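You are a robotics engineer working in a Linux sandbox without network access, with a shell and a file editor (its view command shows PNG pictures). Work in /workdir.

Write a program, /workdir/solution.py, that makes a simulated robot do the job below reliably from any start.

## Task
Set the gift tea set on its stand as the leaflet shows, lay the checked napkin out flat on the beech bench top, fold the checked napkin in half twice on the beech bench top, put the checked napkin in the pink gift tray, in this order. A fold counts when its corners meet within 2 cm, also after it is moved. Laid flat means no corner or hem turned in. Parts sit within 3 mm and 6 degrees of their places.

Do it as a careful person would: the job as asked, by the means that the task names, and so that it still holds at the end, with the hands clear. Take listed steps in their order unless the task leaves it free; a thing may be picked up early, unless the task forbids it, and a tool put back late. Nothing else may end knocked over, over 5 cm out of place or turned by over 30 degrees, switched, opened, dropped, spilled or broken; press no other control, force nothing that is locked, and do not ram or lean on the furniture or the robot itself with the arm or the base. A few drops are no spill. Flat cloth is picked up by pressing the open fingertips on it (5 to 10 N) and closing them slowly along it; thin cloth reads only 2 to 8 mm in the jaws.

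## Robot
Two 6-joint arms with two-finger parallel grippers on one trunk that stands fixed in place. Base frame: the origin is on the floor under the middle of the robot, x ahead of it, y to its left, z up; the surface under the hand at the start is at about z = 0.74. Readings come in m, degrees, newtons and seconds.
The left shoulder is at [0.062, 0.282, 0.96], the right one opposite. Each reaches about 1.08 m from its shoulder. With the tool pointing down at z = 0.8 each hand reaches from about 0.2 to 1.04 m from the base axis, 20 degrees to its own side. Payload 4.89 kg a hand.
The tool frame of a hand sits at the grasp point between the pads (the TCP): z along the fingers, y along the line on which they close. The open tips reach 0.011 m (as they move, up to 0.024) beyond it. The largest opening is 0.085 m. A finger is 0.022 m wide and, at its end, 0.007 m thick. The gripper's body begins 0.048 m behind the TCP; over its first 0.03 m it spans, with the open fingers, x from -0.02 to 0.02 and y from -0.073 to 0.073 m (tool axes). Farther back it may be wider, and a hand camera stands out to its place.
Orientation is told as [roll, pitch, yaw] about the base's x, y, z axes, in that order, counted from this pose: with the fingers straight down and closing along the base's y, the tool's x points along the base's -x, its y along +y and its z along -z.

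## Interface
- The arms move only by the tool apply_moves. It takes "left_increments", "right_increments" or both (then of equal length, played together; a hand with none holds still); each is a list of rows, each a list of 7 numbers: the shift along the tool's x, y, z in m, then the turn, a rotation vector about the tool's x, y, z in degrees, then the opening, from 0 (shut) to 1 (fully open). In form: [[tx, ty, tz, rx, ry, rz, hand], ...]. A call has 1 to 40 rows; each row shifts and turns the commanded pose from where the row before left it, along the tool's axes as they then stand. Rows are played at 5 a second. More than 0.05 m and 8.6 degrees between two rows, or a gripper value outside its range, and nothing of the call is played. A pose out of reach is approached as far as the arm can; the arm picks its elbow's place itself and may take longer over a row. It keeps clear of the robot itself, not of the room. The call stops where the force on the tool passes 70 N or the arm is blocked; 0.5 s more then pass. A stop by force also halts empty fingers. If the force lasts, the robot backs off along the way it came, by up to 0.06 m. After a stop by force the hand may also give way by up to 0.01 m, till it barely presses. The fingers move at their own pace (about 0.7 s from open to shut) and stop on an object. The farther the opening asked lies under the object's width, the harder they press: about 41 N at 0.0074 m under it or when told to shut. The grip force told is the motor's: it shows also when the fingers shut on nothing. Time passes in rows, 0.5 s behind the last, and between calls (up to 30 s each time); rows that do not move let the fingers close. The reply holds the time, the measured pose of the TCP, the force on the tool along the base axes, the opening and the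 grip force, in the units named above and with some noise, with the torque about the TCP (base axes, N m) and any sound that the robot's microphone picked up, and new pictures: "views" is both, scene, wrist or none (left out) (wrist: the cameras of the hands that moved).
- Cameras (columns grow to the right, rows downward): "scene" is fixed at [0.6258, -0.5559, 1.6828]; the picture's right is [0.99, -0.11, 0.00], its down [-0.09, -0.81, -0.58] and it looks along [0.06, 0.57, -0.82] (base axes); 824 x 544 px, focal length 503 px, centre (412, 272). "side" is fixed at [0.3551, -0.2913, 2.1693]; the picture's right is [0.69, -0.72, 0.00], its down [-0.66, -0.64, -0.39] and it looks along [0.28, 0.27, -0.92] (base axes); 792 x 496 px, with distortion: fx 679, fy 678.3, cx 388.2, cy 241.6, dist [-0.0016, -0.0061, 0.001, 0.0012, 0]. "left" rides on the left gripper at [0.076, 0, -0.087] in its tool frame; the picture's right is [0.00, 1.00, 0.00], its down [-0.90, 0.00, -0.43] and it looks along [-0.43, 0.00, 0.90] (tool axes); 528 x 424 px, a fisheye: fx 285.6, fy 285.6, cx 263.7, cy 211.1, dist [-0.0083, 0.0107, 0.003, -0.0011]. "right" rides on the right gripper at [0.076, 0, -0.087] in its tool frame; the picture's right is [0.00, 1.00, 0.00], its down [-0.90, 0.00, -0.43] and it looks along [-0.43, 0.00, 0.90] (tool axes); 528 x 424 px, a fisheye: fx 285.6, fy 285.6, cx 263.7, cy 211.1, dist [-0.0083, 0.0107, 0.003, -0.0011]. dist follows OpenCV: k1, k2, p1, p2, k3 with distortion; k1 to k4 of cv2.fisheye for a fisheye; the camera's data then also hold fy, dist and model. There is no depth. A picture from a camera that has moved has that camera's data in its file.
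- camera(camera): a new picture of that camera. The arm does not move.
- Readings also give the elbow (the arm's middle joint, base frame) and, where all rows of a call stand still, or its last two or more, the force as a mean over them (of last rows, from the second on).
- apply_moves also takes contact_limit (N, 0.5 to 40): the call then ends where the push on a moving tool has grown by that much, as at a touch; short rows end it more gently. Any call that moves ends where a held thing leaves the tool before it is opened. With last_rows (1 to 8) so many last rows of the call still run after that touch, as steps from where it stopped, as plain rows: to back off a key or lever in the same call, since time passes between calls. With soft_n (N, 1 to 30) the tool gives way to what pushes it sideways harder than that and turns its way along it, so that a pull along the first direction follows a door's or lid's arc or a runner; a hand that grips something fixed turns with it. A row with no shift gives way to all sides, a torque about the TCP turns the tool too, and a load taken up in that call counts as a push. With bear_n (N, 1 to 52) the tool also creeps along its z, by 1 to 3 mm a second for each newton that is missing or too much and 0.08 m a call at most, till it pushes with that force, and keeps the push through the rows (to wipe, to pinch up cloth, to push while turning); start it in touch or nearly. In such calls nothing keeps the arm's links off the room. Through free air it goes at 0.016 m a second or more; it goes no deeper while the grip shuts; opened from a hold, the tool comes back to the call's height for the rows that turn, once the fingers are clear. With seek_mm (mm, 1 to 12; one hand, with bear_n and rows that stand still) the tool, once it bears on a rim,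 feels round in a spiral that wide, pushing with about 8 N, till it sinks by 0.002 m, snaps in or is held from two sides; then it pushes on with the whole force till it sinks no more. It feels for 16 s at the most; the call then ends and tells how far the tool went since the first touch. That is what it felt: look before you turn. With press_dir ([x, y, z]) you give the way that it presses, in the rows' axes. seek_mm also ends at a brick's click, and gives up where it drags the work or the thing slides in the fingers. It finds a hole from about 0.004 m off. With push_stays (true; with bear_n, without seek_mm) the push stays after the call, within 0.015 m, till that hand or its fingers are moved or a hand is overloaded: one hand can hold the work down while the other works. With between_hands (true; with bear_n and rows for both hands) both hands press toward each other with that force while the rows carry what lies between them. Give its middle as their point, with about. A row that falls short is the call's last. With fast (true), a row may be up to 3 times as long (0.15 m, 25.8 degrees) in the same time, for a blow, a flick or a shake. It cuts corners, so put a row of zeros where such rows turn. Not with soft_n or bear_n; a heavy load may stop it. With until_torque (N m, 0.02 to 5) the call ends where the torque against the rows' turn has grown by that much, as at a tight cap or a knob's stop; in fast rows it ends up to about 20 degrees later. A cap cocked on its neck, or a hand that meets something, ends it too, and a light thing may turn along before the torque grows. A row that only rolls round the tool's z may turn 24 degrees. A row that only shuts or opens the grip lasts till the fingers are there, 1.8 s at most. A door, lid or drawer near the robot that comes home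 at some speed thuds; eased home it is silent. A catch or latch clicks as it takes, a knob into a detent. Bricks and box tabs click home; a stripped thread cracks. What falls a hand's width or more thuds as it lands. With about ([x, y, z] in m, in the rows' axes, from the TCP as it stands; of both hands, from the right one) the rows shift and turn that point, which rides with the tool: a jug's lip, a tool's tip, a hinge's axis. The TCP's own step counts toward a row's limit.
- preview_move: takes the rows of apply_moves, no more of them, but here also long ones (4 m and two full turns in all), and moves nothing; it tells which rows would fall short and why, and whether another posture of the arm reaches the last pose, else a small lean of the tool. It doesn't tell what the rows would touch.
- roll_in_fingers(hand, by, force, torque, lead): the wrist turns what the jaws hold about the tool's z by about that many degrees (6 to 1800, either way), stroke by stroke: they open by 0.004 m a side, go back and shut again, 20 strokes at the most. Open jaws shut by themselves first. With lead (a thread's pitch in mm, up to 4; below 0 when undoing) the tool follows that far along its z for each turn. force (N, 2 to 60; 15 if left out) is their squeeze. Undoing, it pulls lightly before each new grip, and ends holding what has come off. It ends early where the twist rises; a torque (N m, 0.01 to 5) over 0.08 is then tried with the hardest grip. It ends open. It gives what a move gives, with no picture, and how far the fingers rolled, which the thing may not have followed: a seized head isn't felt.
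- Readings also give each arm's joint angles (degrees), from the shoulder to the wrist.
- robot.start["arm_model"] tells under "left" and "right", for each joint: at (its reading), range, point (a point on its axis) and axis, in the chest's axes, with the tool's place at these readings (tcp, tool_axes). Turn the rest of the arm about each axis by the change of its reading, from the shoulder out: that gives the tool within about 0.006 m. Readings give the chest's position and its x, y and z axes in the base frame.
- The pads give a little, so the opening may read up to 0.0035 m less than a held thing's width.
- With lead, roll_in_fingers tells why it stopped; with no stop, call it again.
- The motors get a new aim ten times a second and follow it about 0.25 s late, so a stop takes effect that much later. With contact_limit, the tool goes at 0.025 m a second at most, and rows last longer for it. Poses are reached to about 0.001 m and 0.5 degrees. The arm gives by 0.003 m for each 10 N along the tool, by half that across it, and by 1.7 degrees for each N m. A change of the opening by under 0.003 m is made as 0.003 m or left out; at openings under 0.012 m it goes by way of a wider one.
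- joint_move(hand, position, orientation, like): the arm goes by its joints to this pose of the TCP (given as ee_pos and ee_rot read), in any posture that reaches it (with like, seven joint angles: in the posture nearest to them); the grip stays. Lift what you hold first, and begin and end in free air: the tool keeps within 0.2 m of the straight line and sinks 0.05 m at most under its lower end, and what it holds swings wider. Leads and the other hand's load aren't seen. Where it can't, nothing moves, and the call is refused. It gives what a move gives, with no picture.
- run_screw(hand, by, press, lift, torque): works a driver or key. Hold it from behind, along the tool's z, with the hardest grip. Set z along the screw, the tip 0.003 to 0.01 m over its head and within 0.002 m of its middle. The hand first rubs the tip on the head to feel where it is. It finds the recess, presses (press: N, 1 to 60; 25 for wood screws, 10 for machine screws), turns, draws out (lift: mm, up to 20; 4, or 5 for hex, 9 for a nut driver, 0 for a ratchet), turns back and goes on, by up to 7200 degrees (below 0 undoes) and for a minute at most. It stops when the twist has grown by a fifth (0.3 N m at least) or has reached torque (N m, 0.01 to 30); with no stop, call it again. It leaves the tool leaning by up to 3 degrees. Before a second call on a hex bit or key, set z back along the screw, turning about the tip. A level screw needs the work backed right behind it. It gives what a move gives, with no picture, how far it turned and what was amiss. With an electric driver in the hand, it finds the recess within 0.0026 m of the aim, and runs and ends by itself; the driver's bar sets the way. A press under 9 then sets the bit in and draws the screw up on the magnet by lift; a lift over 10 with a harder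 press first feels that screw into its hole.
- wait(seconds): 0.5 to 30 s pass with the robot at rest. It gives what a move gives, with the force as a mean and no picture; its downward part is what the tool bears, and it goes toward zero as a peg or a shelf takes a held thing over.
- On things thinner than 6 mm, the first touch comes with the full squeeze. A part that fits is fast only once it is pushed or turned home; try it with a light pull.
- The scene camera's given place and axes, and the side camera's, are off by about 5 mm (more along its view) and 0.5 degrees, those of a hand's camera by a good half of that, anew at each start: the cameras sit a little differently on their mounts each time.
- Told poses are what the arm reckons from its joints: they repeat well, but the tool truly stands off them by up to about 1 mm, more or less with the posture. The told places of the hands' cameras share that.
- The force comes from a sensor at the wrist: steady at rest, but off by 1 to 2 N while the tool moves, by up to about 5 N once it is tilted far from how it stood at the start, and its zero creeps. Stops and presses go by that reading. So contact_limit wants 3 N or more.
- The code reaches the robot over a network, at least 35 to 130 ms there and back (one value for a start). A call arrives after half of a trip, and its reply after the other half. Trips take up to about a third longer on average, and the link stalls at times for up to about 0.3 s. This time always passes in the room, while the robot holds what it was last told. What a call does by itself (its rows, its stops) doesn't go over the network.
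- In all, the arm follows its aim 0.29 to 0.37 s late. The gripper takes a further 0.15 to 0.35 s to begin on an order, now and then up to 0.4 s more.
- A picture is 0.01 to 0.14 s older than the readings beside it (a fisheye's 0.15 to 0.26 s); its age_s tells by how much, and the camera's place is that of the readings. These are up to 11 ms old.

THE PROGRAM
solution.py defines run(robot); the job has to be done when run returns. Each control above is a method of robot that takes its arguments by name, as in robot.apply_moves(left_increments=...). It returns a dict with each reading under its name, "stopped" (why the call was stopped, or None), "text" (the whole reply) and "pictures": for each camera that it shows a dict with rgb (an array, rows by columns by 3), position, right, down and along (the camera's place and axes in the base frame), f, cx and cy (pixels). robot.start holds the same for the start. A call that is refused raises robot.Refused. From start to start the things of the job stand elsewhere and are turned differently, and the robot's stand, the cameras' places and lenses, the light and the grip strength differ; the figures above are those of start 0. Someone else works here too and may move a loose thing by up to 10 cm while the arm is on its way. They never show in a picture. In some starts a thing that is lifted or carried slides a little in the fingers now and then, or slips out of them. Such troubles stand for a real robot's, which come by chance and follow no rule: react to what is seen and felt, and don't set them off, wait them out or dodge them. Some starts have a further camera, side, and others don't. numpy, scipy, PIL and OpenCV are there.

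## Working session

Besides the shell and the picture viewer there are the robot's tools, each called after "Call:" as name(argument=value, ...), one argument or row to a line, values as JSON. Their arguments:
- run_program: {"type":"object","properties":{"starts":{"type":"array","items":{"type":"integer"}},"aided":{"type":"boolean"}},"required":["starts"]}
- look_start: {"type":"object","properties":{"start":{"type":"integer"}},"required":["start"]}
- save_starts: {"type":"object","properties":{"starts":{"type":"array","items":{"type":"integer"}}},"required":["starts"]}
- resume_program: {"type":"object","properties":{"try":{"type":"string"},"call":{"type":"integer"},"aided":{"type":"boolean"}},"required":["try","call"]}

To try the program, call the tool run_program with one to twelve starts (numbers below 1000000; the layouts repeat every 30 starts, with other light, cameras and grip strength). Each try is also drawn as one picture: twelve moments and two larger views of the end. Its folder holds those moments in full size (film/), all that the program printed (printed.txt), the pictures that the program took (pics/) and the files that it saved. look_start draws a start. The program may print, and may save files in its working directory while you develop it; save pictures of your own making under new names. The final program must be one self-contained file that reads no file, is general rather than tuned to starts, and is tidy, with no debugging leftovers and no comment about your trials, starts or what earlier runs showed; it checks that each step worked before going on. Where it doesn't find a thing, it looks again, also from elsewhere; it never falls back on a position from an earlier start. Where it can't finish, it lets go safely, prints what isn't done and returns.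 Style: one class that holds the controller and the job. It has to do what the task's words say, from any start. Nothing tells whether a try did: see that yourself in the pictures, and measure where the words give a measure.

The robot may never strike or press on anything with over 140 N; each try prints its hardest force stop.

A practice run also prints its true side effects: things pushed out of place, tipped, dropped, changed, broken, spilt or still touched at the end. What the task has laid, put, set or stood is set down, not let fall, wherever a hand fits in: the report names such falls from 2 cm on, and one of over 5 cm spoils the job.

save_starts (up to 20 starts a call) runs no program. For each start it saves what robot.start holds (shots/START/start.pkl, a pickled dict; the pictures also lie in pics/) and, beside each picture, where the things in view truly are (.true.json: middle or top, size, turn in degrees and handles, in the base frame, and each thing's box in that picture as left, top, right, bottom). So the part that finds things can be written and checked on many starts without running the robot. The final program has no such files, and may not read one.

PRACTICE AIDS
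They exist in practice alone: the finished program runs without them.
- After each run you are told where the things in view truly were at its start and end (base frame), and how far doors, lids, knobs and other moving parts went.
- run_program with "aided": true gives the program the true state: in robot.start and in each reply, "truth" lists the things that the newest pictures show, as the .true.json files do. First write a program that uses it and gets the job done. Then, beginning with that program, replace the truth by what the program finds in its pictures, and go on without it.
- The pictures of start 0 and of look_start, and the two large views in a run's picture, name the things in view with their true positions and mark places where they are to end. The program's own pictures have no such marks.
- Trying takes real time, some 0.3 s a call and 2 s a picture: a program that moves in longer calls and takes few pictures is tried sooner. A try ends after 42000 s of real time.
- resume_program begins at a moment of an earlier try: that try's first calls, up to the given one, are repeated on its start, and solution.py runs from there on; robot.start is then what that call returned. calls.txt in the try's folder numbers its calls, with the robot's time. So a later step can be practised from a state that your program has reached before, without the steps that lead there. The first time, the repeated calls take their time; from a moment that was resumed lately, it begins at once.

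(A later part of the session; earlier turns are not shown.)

View /workdir/v/sc.png

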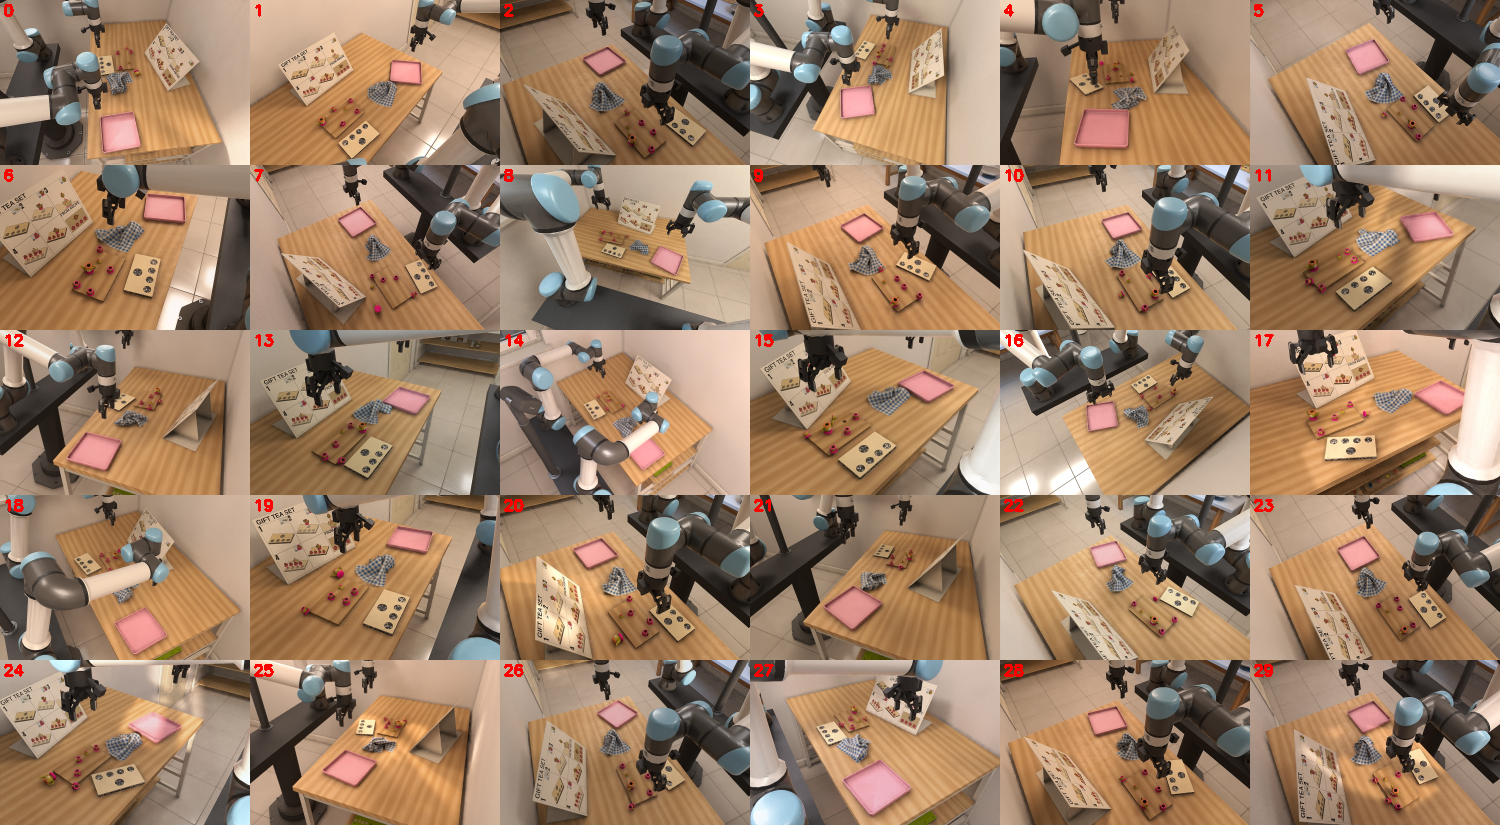

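```bash
cd /workdir && wc -l src/*.py && cat src/a_head.py && cat src/b_motion.py
```

```text
   225 src/a_head.py
   178 src/a_model.py
   236 src/b_motion.py
   149 src/c_scene.py
   349 src/d_tea.py
    55 src/e_tray.py
   392 src/f_cloth.py
   174 src/g_fold.py
    17 src/h_job.py
  1775 total
"""Sets the gift tea set on its stand, then lays out, folds and trays the checked napkin."""
import contextlib
import functools
import itertools

import cv2
import numpy as np
from scipy.ndimage import gaussian_filter1d, map_coordinates
from scipy.optimize import least_squares, minimize
from scipy.spatial.transform import Rotation

UP = np.array([0.0, 0.0, 1.0])
SIDE = {"left": 1, "right": -1}
OTHER = {"left": "right", "right": "left"}

# The robot: lengths in m, openings as fractions of the widest one.
JAWS = 0.085
TIP = 0.024
CAMERA = np.array([0.076, 0.0, -0.087])
JOINT_LOW = np.array([-165, -42, 16, -60, 22, -170])
JOINT_HIGH = np.array([165, 105, 154, 265, 158, 170])
LINK_RADII = np.array([0.06, 0.06, 0.05, 0.05, 0.05, 0.045, 0.035, 0.035, 0.02])
PAD_EDGES = np.array([[[12.4, 42.6, -21.3], [12.4, 42.6, 1.7]], [[8.9, 43.1, 10.7], [8.9, 47.6, 10.7]],
                      [[-4.6, 42.6, 10.7], [6.4, 42.6, 10.7]]]) / 1000

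# The things of the job: half length, half width and height.
BENCH = 0.74
STAND = (0.1, 0.058, 0.014)
BOARD = (0.115, 0.07, 0.013)
TRAY = (0.11, 0.11, 0.022)
NAPKIN = 0.297
SHIFTS = (0.0, 0.07, -0.07)
GATHER = 0.036
VARIANT = {}
SEATS = np.array([[0.0, 0.0245], [-0.072, -0.0315], [-0.024, -0.0315], [0.024, -0.0315], [0.072, -0.0315]])
SEAT_RADII = np.array([0.0194, 0.0157, 0.0157, 0.0157, 0.0157])


def unit(v):
    v = np.asarray(v, float)
    return v / (np.linalg.norm(v) + 1e-12)


def level(v, z=0.0):
    """The point over or under v at the height z."""
    return np.array([v[0], v[1], z], float)


def heading(degrees):
    return np.array([np.cos(np.radians(degrees)), np.sin(np.radians(degrees)), 0.0])


def bearing_of(v):
    return np.degrees(np.arctan2(v[1], v[0]))


def angle(a, b):
    return np.degrees(np.arccos(np.clip(unit(a) @ unit(b), -1, 1)))


def turn(axis, degrees):
    return Rotation.from_rotvec(unit(axis) * np.radians(degrees)).as_matrix()


def swing(a, b):
    """The shortest turn that takes the direction a to b, as a rotation vector."""
    return unit(np.cross(a, b)) * np.radians(angle(a, b))


def tool(camera_side, toward=UP, lean=0.0):
    """Axes of a tool that points down, its body then leaned toward a level direction."""
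    x = unit(level(camera_side))
    axes = np.column_stack([x, np.cross(-UP, x), -UP])
    return turn(np.cross(UP, toward), lean) @ axes if lean else axes


def project(picture, points):
    """Pixels at which a hand camera shows the points."""
    q = (points - picture["position"]) @ picture["axes"]
    r = np.hypot(q[..., 0], q[..., 1]) + 1e-12
    t = np.arctan2(r, q[..., 2])
    k, t2 = picture["dist"], t * t
    scale = t * (1 + t2 * (k[0] + t2 * (k[1] + t2 * (k[2] + t2 * k[3])))) / r
    return q[..., :2] * scale[..., None] * picture["focal"] + picture["centre"]


def tones(image, blur=0.7):
    """Blueness, greenness and brightness of an image in which the beech is grey."""
    red, green, blue = np.log(cv2.GaussianBlur(image, (0, 0), blur) + 4).transpose(2, 0, 1)
    return blue - red, green - red - 0.45 * (blue - red), green


def grown(mask, cells):
    """The mask grown, or below zero shrunk, by so many cells."""
    size = 2 * int(round(abs(cells))) + 1
    disc = cv2.getStructuringElement(cv2.MORPH_ELLIPSE, (size, size))
    return (cv2.dilate if cells > 0 else cv2.erode)(mask.astype(np.uint8), disc) > 0


def blobs(mask, least):
    """The connected parts of a mask that have at least so many cells, largest first."""
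    _, labels, stats, _ = cv2.connectedComponentsWithStats(mask.astype(np.uint8))
    areas = stats[1:, cv2.CC_STAT_AREA]
    return [labels == i + 1 for i in np.argsort(-areas) if areas[i] >= least]


def rectangle(points):
    """Middle, yaw and side lengths of the least rectangle round these points of the bench."""
    middle, sides, yaw = cv2.minAreaRect((points[:, :2] * 1000).astype(np.float32))
    return level(middle) / 1000 + BENCH * UP, yaw, np.array(sides) / 1000


def box_gap(points, place, size):
    """Distance of the points from a box that stands on the bench at place (middle, yaw); below zero inside."""
    local = (points - place[0]) @ turn(UP, place[1])
    out = np.abs(local - [0, 0, size[2] - 1]) - [size[0], size[1], 1]
    return np.linalg.norm(np.maximum(out, 0), axis=-1) + np.minimum(out.max(-1), 0)


def arm(hand, p, axes):
    """Joint angles and link segments of the arm that holds its tool there; None out of reach."""
    side, z = SIDE[hand], axes[:, 2]
    base, wrist = np.array([0.06, 0.42 * side, 0.96]), p - 0.242 * z
    w = wrist - base
    radius = np.hypot(w[0], w[1])
    if radius < 0.15:
        return None
    pan = np.arctan2(w[1], w[0]) + side * np.arcsin(0.134 / radius)
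    out = np.array([np.cos(pan), np.sin(pan), 0.0])
    inward = side * np.array([out[1], -out[0], 0.0])
    bend = unit(np.cross(inward, z)) * side
    u, v = w @ out - 0.1 * bend @ out, w[2] - 0.1 * bend[2]
    cosine = (u * u + v * v - 0.425 ** 2 - 0.392 ** 2) / (2 * 0.425 * 0.392)
    if abs(cosine) > 0.99:
        return None
    elbow = np.arccos(cosine)
    shoulder = np.arctan2(u, v) - np.arctan2(0.392 * np.sin(elbow), 0.425 + 0.392 * cosine)
    joints = np.degrees([-side * pan, shoulder, elbow, shoulder + elbow + np.arctan2(bend[2], bend @ out),
                         np.arccos(z @ inward), side * np.arctan2(-axes[:, 1] @ bend, -axes[:, 0] @ bend)])
    joints[3] = (joints[3] + 76) % 360 - 76
    knee, cuff = base + 0.425 * (np.sin(shoulder) * out + np.cos(shoulder) * UP), base + u * out + v * UP
    links = [(base + 0.138 * inward, knee + 0.138 * inward), (knee + 0.16 * inward, knee), (knee, cuff),
             (cuff, cuff + 0.134 * inward), (wrist - 0.1 * bend, wrist), (wrist, p - 0.1 * z),
             (p + axes @ CAMERA, p + axes @ [-0.04, 0, -0.1]),
             (p + axes @ [0, -0.04, -0.05], p + axes @ [0, 0.04, -0.05]), (p - 0.05 * z, p)]
    return joints, np.array(links)


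def link_points(links):
    steps = np.linspace(0, 1, 7)[None, :, None]
    return (links[:, :1] + (links[:, 1:] - links[:, :1]) * steps).reshape(-1, 3), np.repeat(LINK_RADII, 7)


def arm_gap(links, others):
    (a, ra), (b, rb) = link_points(links), link_points(others)
    return (np.linalg.norm(a[:, None] - b, axis=-1) - ra[:, None] - rb).min()


def reach(hand, p, axes):
    """Like arm, but None also where a joint is near its end."""
    found = arm(hand, p, axes)
    return found if found and (found[0] > JOINT_LOW).all() and (found[0] < JOINT_HIGH).all() else None


def tip_reach(opening):
    return np.interp(opening, [0, 0.15, 0.3, 0.45, 0.6, 0.8, 1], [23.9, 24.4, 23.7, 22.8, 20.7, 16.7, 10.9]) / 1000


def gripper_sections(opening):
    """Cross-sections of one finger and its links: inner y, outer y, half width in x, z (tool axes)."""
    a, z = opening * JAWS / 2, tip_reach(opening)
    return np.array([[a, a + 0.008, 0.011, z], [a, a + 0.009, 0.011, z - 0.02], [a, a + 0.014, 0.011, z - 0.037],
                     [a, a + 0.031, 0.0135, z - 0.045], [a * 0.7, a + 0.033, 0.0195, z - 0.056],
                     [0, 0.06 + 0.013 * opening, 0.02, -0.062], [0, 0.05, 0.038, -0.08], [0, 0.045, 0.045, -0.2]])


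def gripper_points(opening, spacing=0.006):
    """Points on the gripper and on its camera, in tool axes."""
    sections, points = gripper_sections(opening), []
    for a, b in zip(sections, sections[1:]):
        for t in np.linspace(0, 1, min(5, 2 + int((a[3] - b[3]) / spacing)))[:-1]:
            inner, outer, half, z = a + t * (b - a)
            points += [(x * half, s * y, z) for x in (-1, 0, 1) for y in np.linspace(inner, outer, 3) for s in (-1, 1)]
    box = CAMERA + np.array(list(itertools.product((-0.015, 0.02), (-0.022, 0, 0.022), (-0.03, 0.01))))
    return np.vstack([points, box])


def gripper_gap(balls, p, axes, opening):
    """Least distance of the balls (x, y, z, radius) from the gripper, for each of its poses."""
    q = (balls[:, :3] - p[:, None]) @ axes
    *sizes, heights = gripper_sections(opening)[::-1].T
    inner, outer, half = (np.interp(q[..., 2], heights, size) for size in sizes)
    x, y = np.abs(q[..., 0]), np.abs(q[..., 1])
    out = np.stack([x - half, np.maximum(inner - y, y - outer), q[..., 2] - heights[-1]], -1)
    gap = np.linalg.norm(np.maximum(out, 0), axis=-1) + np.minimum(out.max(-1), 0)
    return (np.minimum(gap, np.linalg.norm(q - CAMERA, axis=-1) - 0.035) - balls[:, 3]).min(-1, initial=1.0)


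def joined(frame, pose):
    """A pose (or many) that is given within a frame, in the frame's surroundings."""
    return frame[0] + pose[0] @ frame[1].T, frame[1] @ pose[1]


def within(frame, pose):
    return (pose[0] - frame[0]) @ frame[1], frame[1].T @ pose[1]


def between(hand, start, goal, fractions):
    """Poses on the way from start to goal; the tool rolls the way its last joint can go."""
    (p, axes), (p1, axes1) = start, goal
    tilt, roll = turns(hand, start, goal)
    return [(p + f * (p1 - p), Rotation.from_rotvec(tilt * f).as_matrix() @ axes @ turn(UP, roll * f))
            for f in fractions]


def turns(hand, start, goal):
    tilt = swing(start[1][:, 2], goal[1][:, 2])
    rest = (Rotation.from_rotvec(tilt).as_matrix() @ start[1]).T @ goal[1]
    roll = np.degrees(np.arctan2(rest[1, 0], rest[0, 0]))
    a, b = arm(hand, *start), arm(hand, *goal)
    if a and b:
        roll += 360 * np.round((SIDE[hand] * (a[0][5] - b[0][5]) - roll) / 360)
    return tilt, roll


class Trouble(Exception):
    """A step could not be done as planned."""


class TeaSetJob:
    """Controller of the two arms and the job that they do."""

    def __init__(self, robot):
        self.robot = robot
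        self.reading = robot.start
        self.opening = {hand: 1.0 for hand in SIDE}
        self.mount = {hand: CAMERA for hand in SIDE}
        self.balance = {hand: np.ones(3, np.float32) for hand in SIDE}
        self.front = self.right_edge = self.leaflet = self.stand = self.board = None
        self.tray = self.tray_home = self.napkin = self.heap = self.spine = None
        self.peeling = False
        self.loose, self.placed, self.play = [], {}, PLAY

    # ------------------------------------------------------------------ motion

    def pose(self, hand):
        turned = Rotation.from_euler("xyz", self.reading[hand + "_ee_rot"], degrees=True).as_matrix()
        return np.array(self.reading[hand + "_ee_pos"], float), turned @ np.diag([-1.0, 1.0, -1.0])

    def width(self, hand):
        return self.reading[hand + "_opening"]

    def holding(self, hand):
        return self.opening[hand] < 0.05 and self.width(hand) > 0.0007

    def force(self, hand):
        return np.array(self.reading[hand + "_contact_force"], float)

    @staticmethod
    def to(p=None, axes=None, opening=None, rows=1):
        """A waypoint; what is left out stays as it is."""
        return p, axes, opening, rows

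    def move(self, ways, step=0.04, degrees=8.0, **options):
        """Plays the hands' waypoints together. True if a touch ended the move early."""
        now = {hand: (self.pose(hand), self.opening[hand]) for hand in ways}
        rows = {hand: [] for hand in ways}
        for waypoints in itertools.zip_longest(*ways.values(), fillvalue=self.to()):
            goals, count = {}, 1
            for hand, (p, axes, opening, least) in zip(ways, waypoints):
                start, was = now[hand]
                goal = (start[0] if p is None else p, start[1] if axes is None else axes)
                goals[hand] = (goal, was if opening is None else float(np.clip(opening, 0, 1)))
                tilt, roll = turns(hand, start, goal)
                count = max(count, least, int(np.ceil(np.linalg.norm(goal[0] - start[0]) / step)),
                            int(np.ceil(np.hypot(np.degrees(np.linalg.norm(tilt)), roll) / degrees)))
            for hand, (goal, opening) in goals.items():
                poses = between(hand, now[hand][0], goal, np.linspace(0, 1, count + 1))
                for (p, axes), (p1, axes1), g in zip(poses, poses[1:], np.linspace(now[hand][1], opening, count + 1)[1:]):
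                    spin = Rotation.from_matrix(axes.T @ axes1).as_rotvec(degrees=True)
                    rows[hand].append([float(v) for v in (*((p1 - p) @ axes), *spin, g)])
            now = goals
        for first in range(0, len(rows[hand]), 40):
            chunk = {hand + "_increments": rows[hand][first:first + 40] for hand in ways}
            self.reading = self.robot.apply_moves(**chunk, **options)
            for hand in ways:
                self.opening[hand] = chunk[hand + "_increments"][-1][6]
            if self.reading["stopped"]:
                if "contact_limit" in options:
                    return True
                raise Trouble("a move was stopped: " + self.reading["stopped"])
        for hand, ((p, axes), _) in now.items():
            if not options and np.linalg.norm(self.pose(hand)[0] - p) > 0.008:
                raise Trouble(f"the {hand} hand fell short of its place")
        return False

    def go(self, hand, *waypoints, **options):
        return self.move({hand: list(waypoints)}, **options)

    def free(self, poses):
        """Whether the arms reach these poses, clear of each other, the bench and the leaflet."""
        arms = {hand: reach(hand, *poses[hand]) if hand in poses else arm(hand, *self.pose(hand)) for hand in SIDE}
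        if any(arms[hand] is None for hand in poses):
            return False
        for hand in poses:
            points, radii = link_points(arms[hand][1])
            points, radii = points[:-14], radii[:-14]
            if (points[:, 2] - radii < BENCH).any() or (self.leaflet_gap(points) < radii + 0.005).any():
                return False
        return None in arms.values() or arm_gap(arms["left"][1], arms["right"][1]) > 0.014

    def leaflet_gap(self, points):
        """Distance of the points from the wedge that the leaning leaflet fills."""
        if self.leaflet is None:
            return np.ones(points.shape[:-1])
        foot, back, half = self.leaflet
        q = points - foot
        return np.max([0.59 * q[..., 2] - 0.81 * q @ back, np.abs(q @ np.cross(UP, back)) - half, q[..., 2] - 0.27], 0)

    def passable(self, stations):
        """Whether the way through these stations (each: hand -> pose) is free."""
        if not all(self.free(station) for station in stations[1:]):
            return False
        for a, b in zip(stations, stations[1:]):
            ways = {hand: between(hand, a[hand], b[hand], np.linspace(0, 1, 7)[1:-1]) for hand in b}
            if not all(self.free(dict(zip(ways, poses))) for poses in zip(*ways.values())):
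                return False
        return True

    @staticmethod
    def aloft(pose, floor):
        """The pose, raised till all of the gripper is above the floor."""
        p, axes = pose
        lowest = p[2] + min((gripper_points(opening, 1) @ axes[2]).min() for opening in (0, 1))
        return p + max(0.0, floor - lowest) * UP, axes

    def route(self, goals, floor=BENCH + 0.1):
        """Stations that take the hands to their goals over everything on the bench, or None."""
        start = {hand: self.pose(hand) for hand in goals}
        lifted, above = ({hand: self.aloft(poses[hand], floor) for hand in goals} for poses in (start, goals))
        rest = {hand: np.array([0.5, 0.3 * SIDE[hand], floor + 0.1]) for hand in goals}
        resting = [{hand: (rest[hand], tool(poses[hand][1][:, 0])) for hand in goals} for poses in (lifted, above)]
        for start, first in itertools.product(([lifted], [lifted, *resting]), (None, *goals)[:2 * len(goals) - 1]):
            stations = start + ([{**start[-1], first: above[first]}] if first else []) + [above, goals]
            if self.passable(stations):
                return stations
        return None

    def travel(self, goals, opening=None, floor=BENCH + 0.1):
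        stations = self.route(goals, floor)
        if stations is None:
            self.park(*(OTHER[hand] for hand in goals))
            stations = self.route(goals, floor)
        if stations is None:
            raise Trouble("no free way for the arm")
        self.move({hand: [self.to(*station[hand], opening if i else None) for i, station in enumerate(stations)]
                   + [self.to(rows=2)] for hand in goals})

    def ways_aside(self, hand):
        """A free way that takes the hand to its resting place beside the work, or None; and the plainest way there."""
        place, now = np.array([0.45, 0.47 * SIDE[hand], 1.0]), self.pose(hand)
        start = self.aloft(now, BENCH + 0.07)
        upright = tool(start[1][:, 0])
        goals = [(place, tool(side)) for side in (upright[:, 0], heading(180), heading(90 * SIDE[hand]))]
        detours = [[], [(start[0] + 0.03 * UP, upright)], [(np.array([0.6, start[0][1] + 0.1 * SIDE[hand], 0.93]), upright)]]
        ways = [[start, *detour, goal] for detour in detours for goal in goals]
        return next((way for way in ways if self.passable([{hand: pose} for pose in [now, *way]])), None), ways[4]

    def park(self, *hands):
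        for hand in (hand for hand in hands if not self.holding(hand)):
            way, blind = self.ways_aside(hand)
            if np.linalg.norm(self.pose(hand)[0] - blind[-1][0]) > 0.01:
                other = None if way else self.ways_aside(OTHER[hand])[0]
                if other and not self.holding(OTHER[hand]):
                    self.go(OTHER[hand], *(self.to(*pose) for pose in other))
                    way = self.ways_aside(hand)[0]
                self.go(hand, *(self.to(*pose) for pose in way or blind))

    def effort(self, hand, pose):
        """How far the joints have to go to this pose, in degrees."""
        a, b = arm(hand, *self.pose(hand)), arm(hand, *pose)
        return np.abs(a[0] - b[0]).max() + 0.3 * abs(b[0][5]) if a and b else 360.0

    # ------------------------------------------------------------------ pictures

    def shoot(self, hand):
        return self.develop(hand, self.robot.camera(camera=hand)["pictures"][hand])

    def develop(self, hand, raw):
        """A hand camera's picture with its calibrated place and a mask of what the gripper leaves visible."""
        p, axes = self.pose(hand)
        picture = {"rgb": raw["rgb"] * self.balance[hand], "hand": hand, "tool": (p, axes), "dist": raw["dist"],
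                   "focal": np.array([raw["f"], raw["fy"]]), "centre": np.array([raw["cx"], raw["cy"]]),
                   "position": p + axes @ self.mount[hand], "axes": np.column_stack([raw["right"], raw["down"], raw["along"]])}
        rows, columns = np.indices(raw["rgb"].shape[:2])
        seen = (np.hypot(columns - raw["cx"], rows - raw["cy"]) < 1.02 * raw["f"]).astype(np.uint8)
        sections = gripper_sections(np.clip(self.width(hand) / JAWS, 0, 1))[:-1]
        for a, b, side in ((a, b, side) for a, b in zip(sections, sections[1:]) for side in (-1, 1)):
            corners = [(x * (s[2] + 0.001), side * y, s[3] + 0.001) for s in (a, b) for x in (-1, 1)
                       for y in np.linspace(s[0] - 0.002, s[1] + 0.003, 4)]
            pixels = project(picture, p + np.array(corners) @ axes.T)
            cv2.fillConvexPoly(seen, cv2.convexHull(pixels.round().astype(np.int32)), 0)
        picture["seen"] = seen
        return picture

    def calibrate(self, pictures):
        """Finds where a camera truly sits from the edges of the open fingers in its pictures."""
        first = pictures[0]
        p, axes = first["tool"]
        shade = np.mean([np.log(cv2.GaussianBlur(picture["rgb"][..., 0], (0, 0), 0.8) + 4) for picture in pictures], 0)
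        edges = np.linspace(PAD_EDGES[:, 0], PAD_EDGES[:, 1], 12)
        points = p + np.stack([edges, edges * [1, -1, 1]]) @ axes.T
        along = np.diff(project(first, points[:, [0, -1]]), axis=1)
        across = along[..., ::-1] * [1, -1] / np.linalg.norm(along, axis=-1, keepdims=True)
        across *= np.array([[-1, 1, 1], [1, -1, -1]])[:, None, :, None]

        def dullness(millimetres):
            pixels = project({**first, "position": p + axes @ CAMERA + first["axes"] @ millimetres / 1000}, points)
            light, dark = (map_coordinates(shade, (pixels + s * across).T[::-1], order=1) for s in (1, -1))
            return -np.sqrt(np.maximum((light - dark).mean(1), 0)).sum()

        rough = min(itertools.product(range(-9, 10), range(-9, 10), range(-12, 13, 2)), key=dullness)
        fine = minimize(dullness, rough, method="Nelder-Mead", options={"initial_simplex": rough + np.eye(4, 3)})
        self.mount[first["hand"]] = CAMERA + first["axes"] @ fine.x / 1000 @ axes
        for picture in pictures:
            picture["position"] = joined(picture["tool"], (self.mount[first["hand"]], np.eye(3)))[0]

    @staticmethod
    def viewpoint(target, distance, bearing, tilt):
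        """Tool pose whose camera sees the target from that bearing, tilt degrees off the vertical."""
        side = heading(bearing)
        axes = tool(side, side, tilt - 15)
        return target - axes @ (CAMERA + distance * np.array([-0.259, 0, 0.966])), axes

    def look(self, hands, target, distance, bearings=range(0, 360, 45), tilts=(5, 15, 30)):
        """A picture of the target from the handiest of these viewpoints, or None."""
        for tilt in tilts:
            options = [(hand, self.viewpoint(target, distance, bearing, tilt)) for hand in hands for bearing in bearings]
            options = [(hand, pose) for hand, pose in options if reach(hand, *pose)]
            for hand, pose in sorted(options, key=lambda option: self.effort(*option)):
                if np.linalg.norm(level(self.pose(OTHER[hand])[0] - target)) < 0.27 or not self.route({hand: pose}):
                    self.park(OTHER[hand])
                if self.route({hand: pose}):
                    self.travel({hand: pose}, 1.0)
                    return self.shoot(hand)
        return None

    @staticmethod
    def plan_view(pictures, low, high, cell, z=BENCH):
        """The plane at height z as seen from straight above: colours, what was seen, and the cells' places."""
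        x, y = np.meshgrid(np.arange(low[0], high[0], cell), np.arange(low[1], high[1], cell), indexing="ij")
        places = np.stack([x, y, np.full_like(x, z)], -1)
        image, best = np.ones(places.shape, np.float32), np.zeros(x.shape)
        for picture in pictures:
            u, v = project(picture, places).astype(np.float32).transpose(2, 0, 1)
            rays = picture["position"] - places
            steep = rays[..., 2] / (rays ** 2).sum(-1) * cv2.remap(picture["seen"], u, v, cv2.INTER_NEAREST)
            better = steep > best
            image[better] = cv2.remap(picture["rgb"], u, v, cv2.INTER_LINEAR, borderMode=cv2.BORDER_REPLICATE)[better]
            best = np.maximum(best, steep)
        return image, best > 0, places
```

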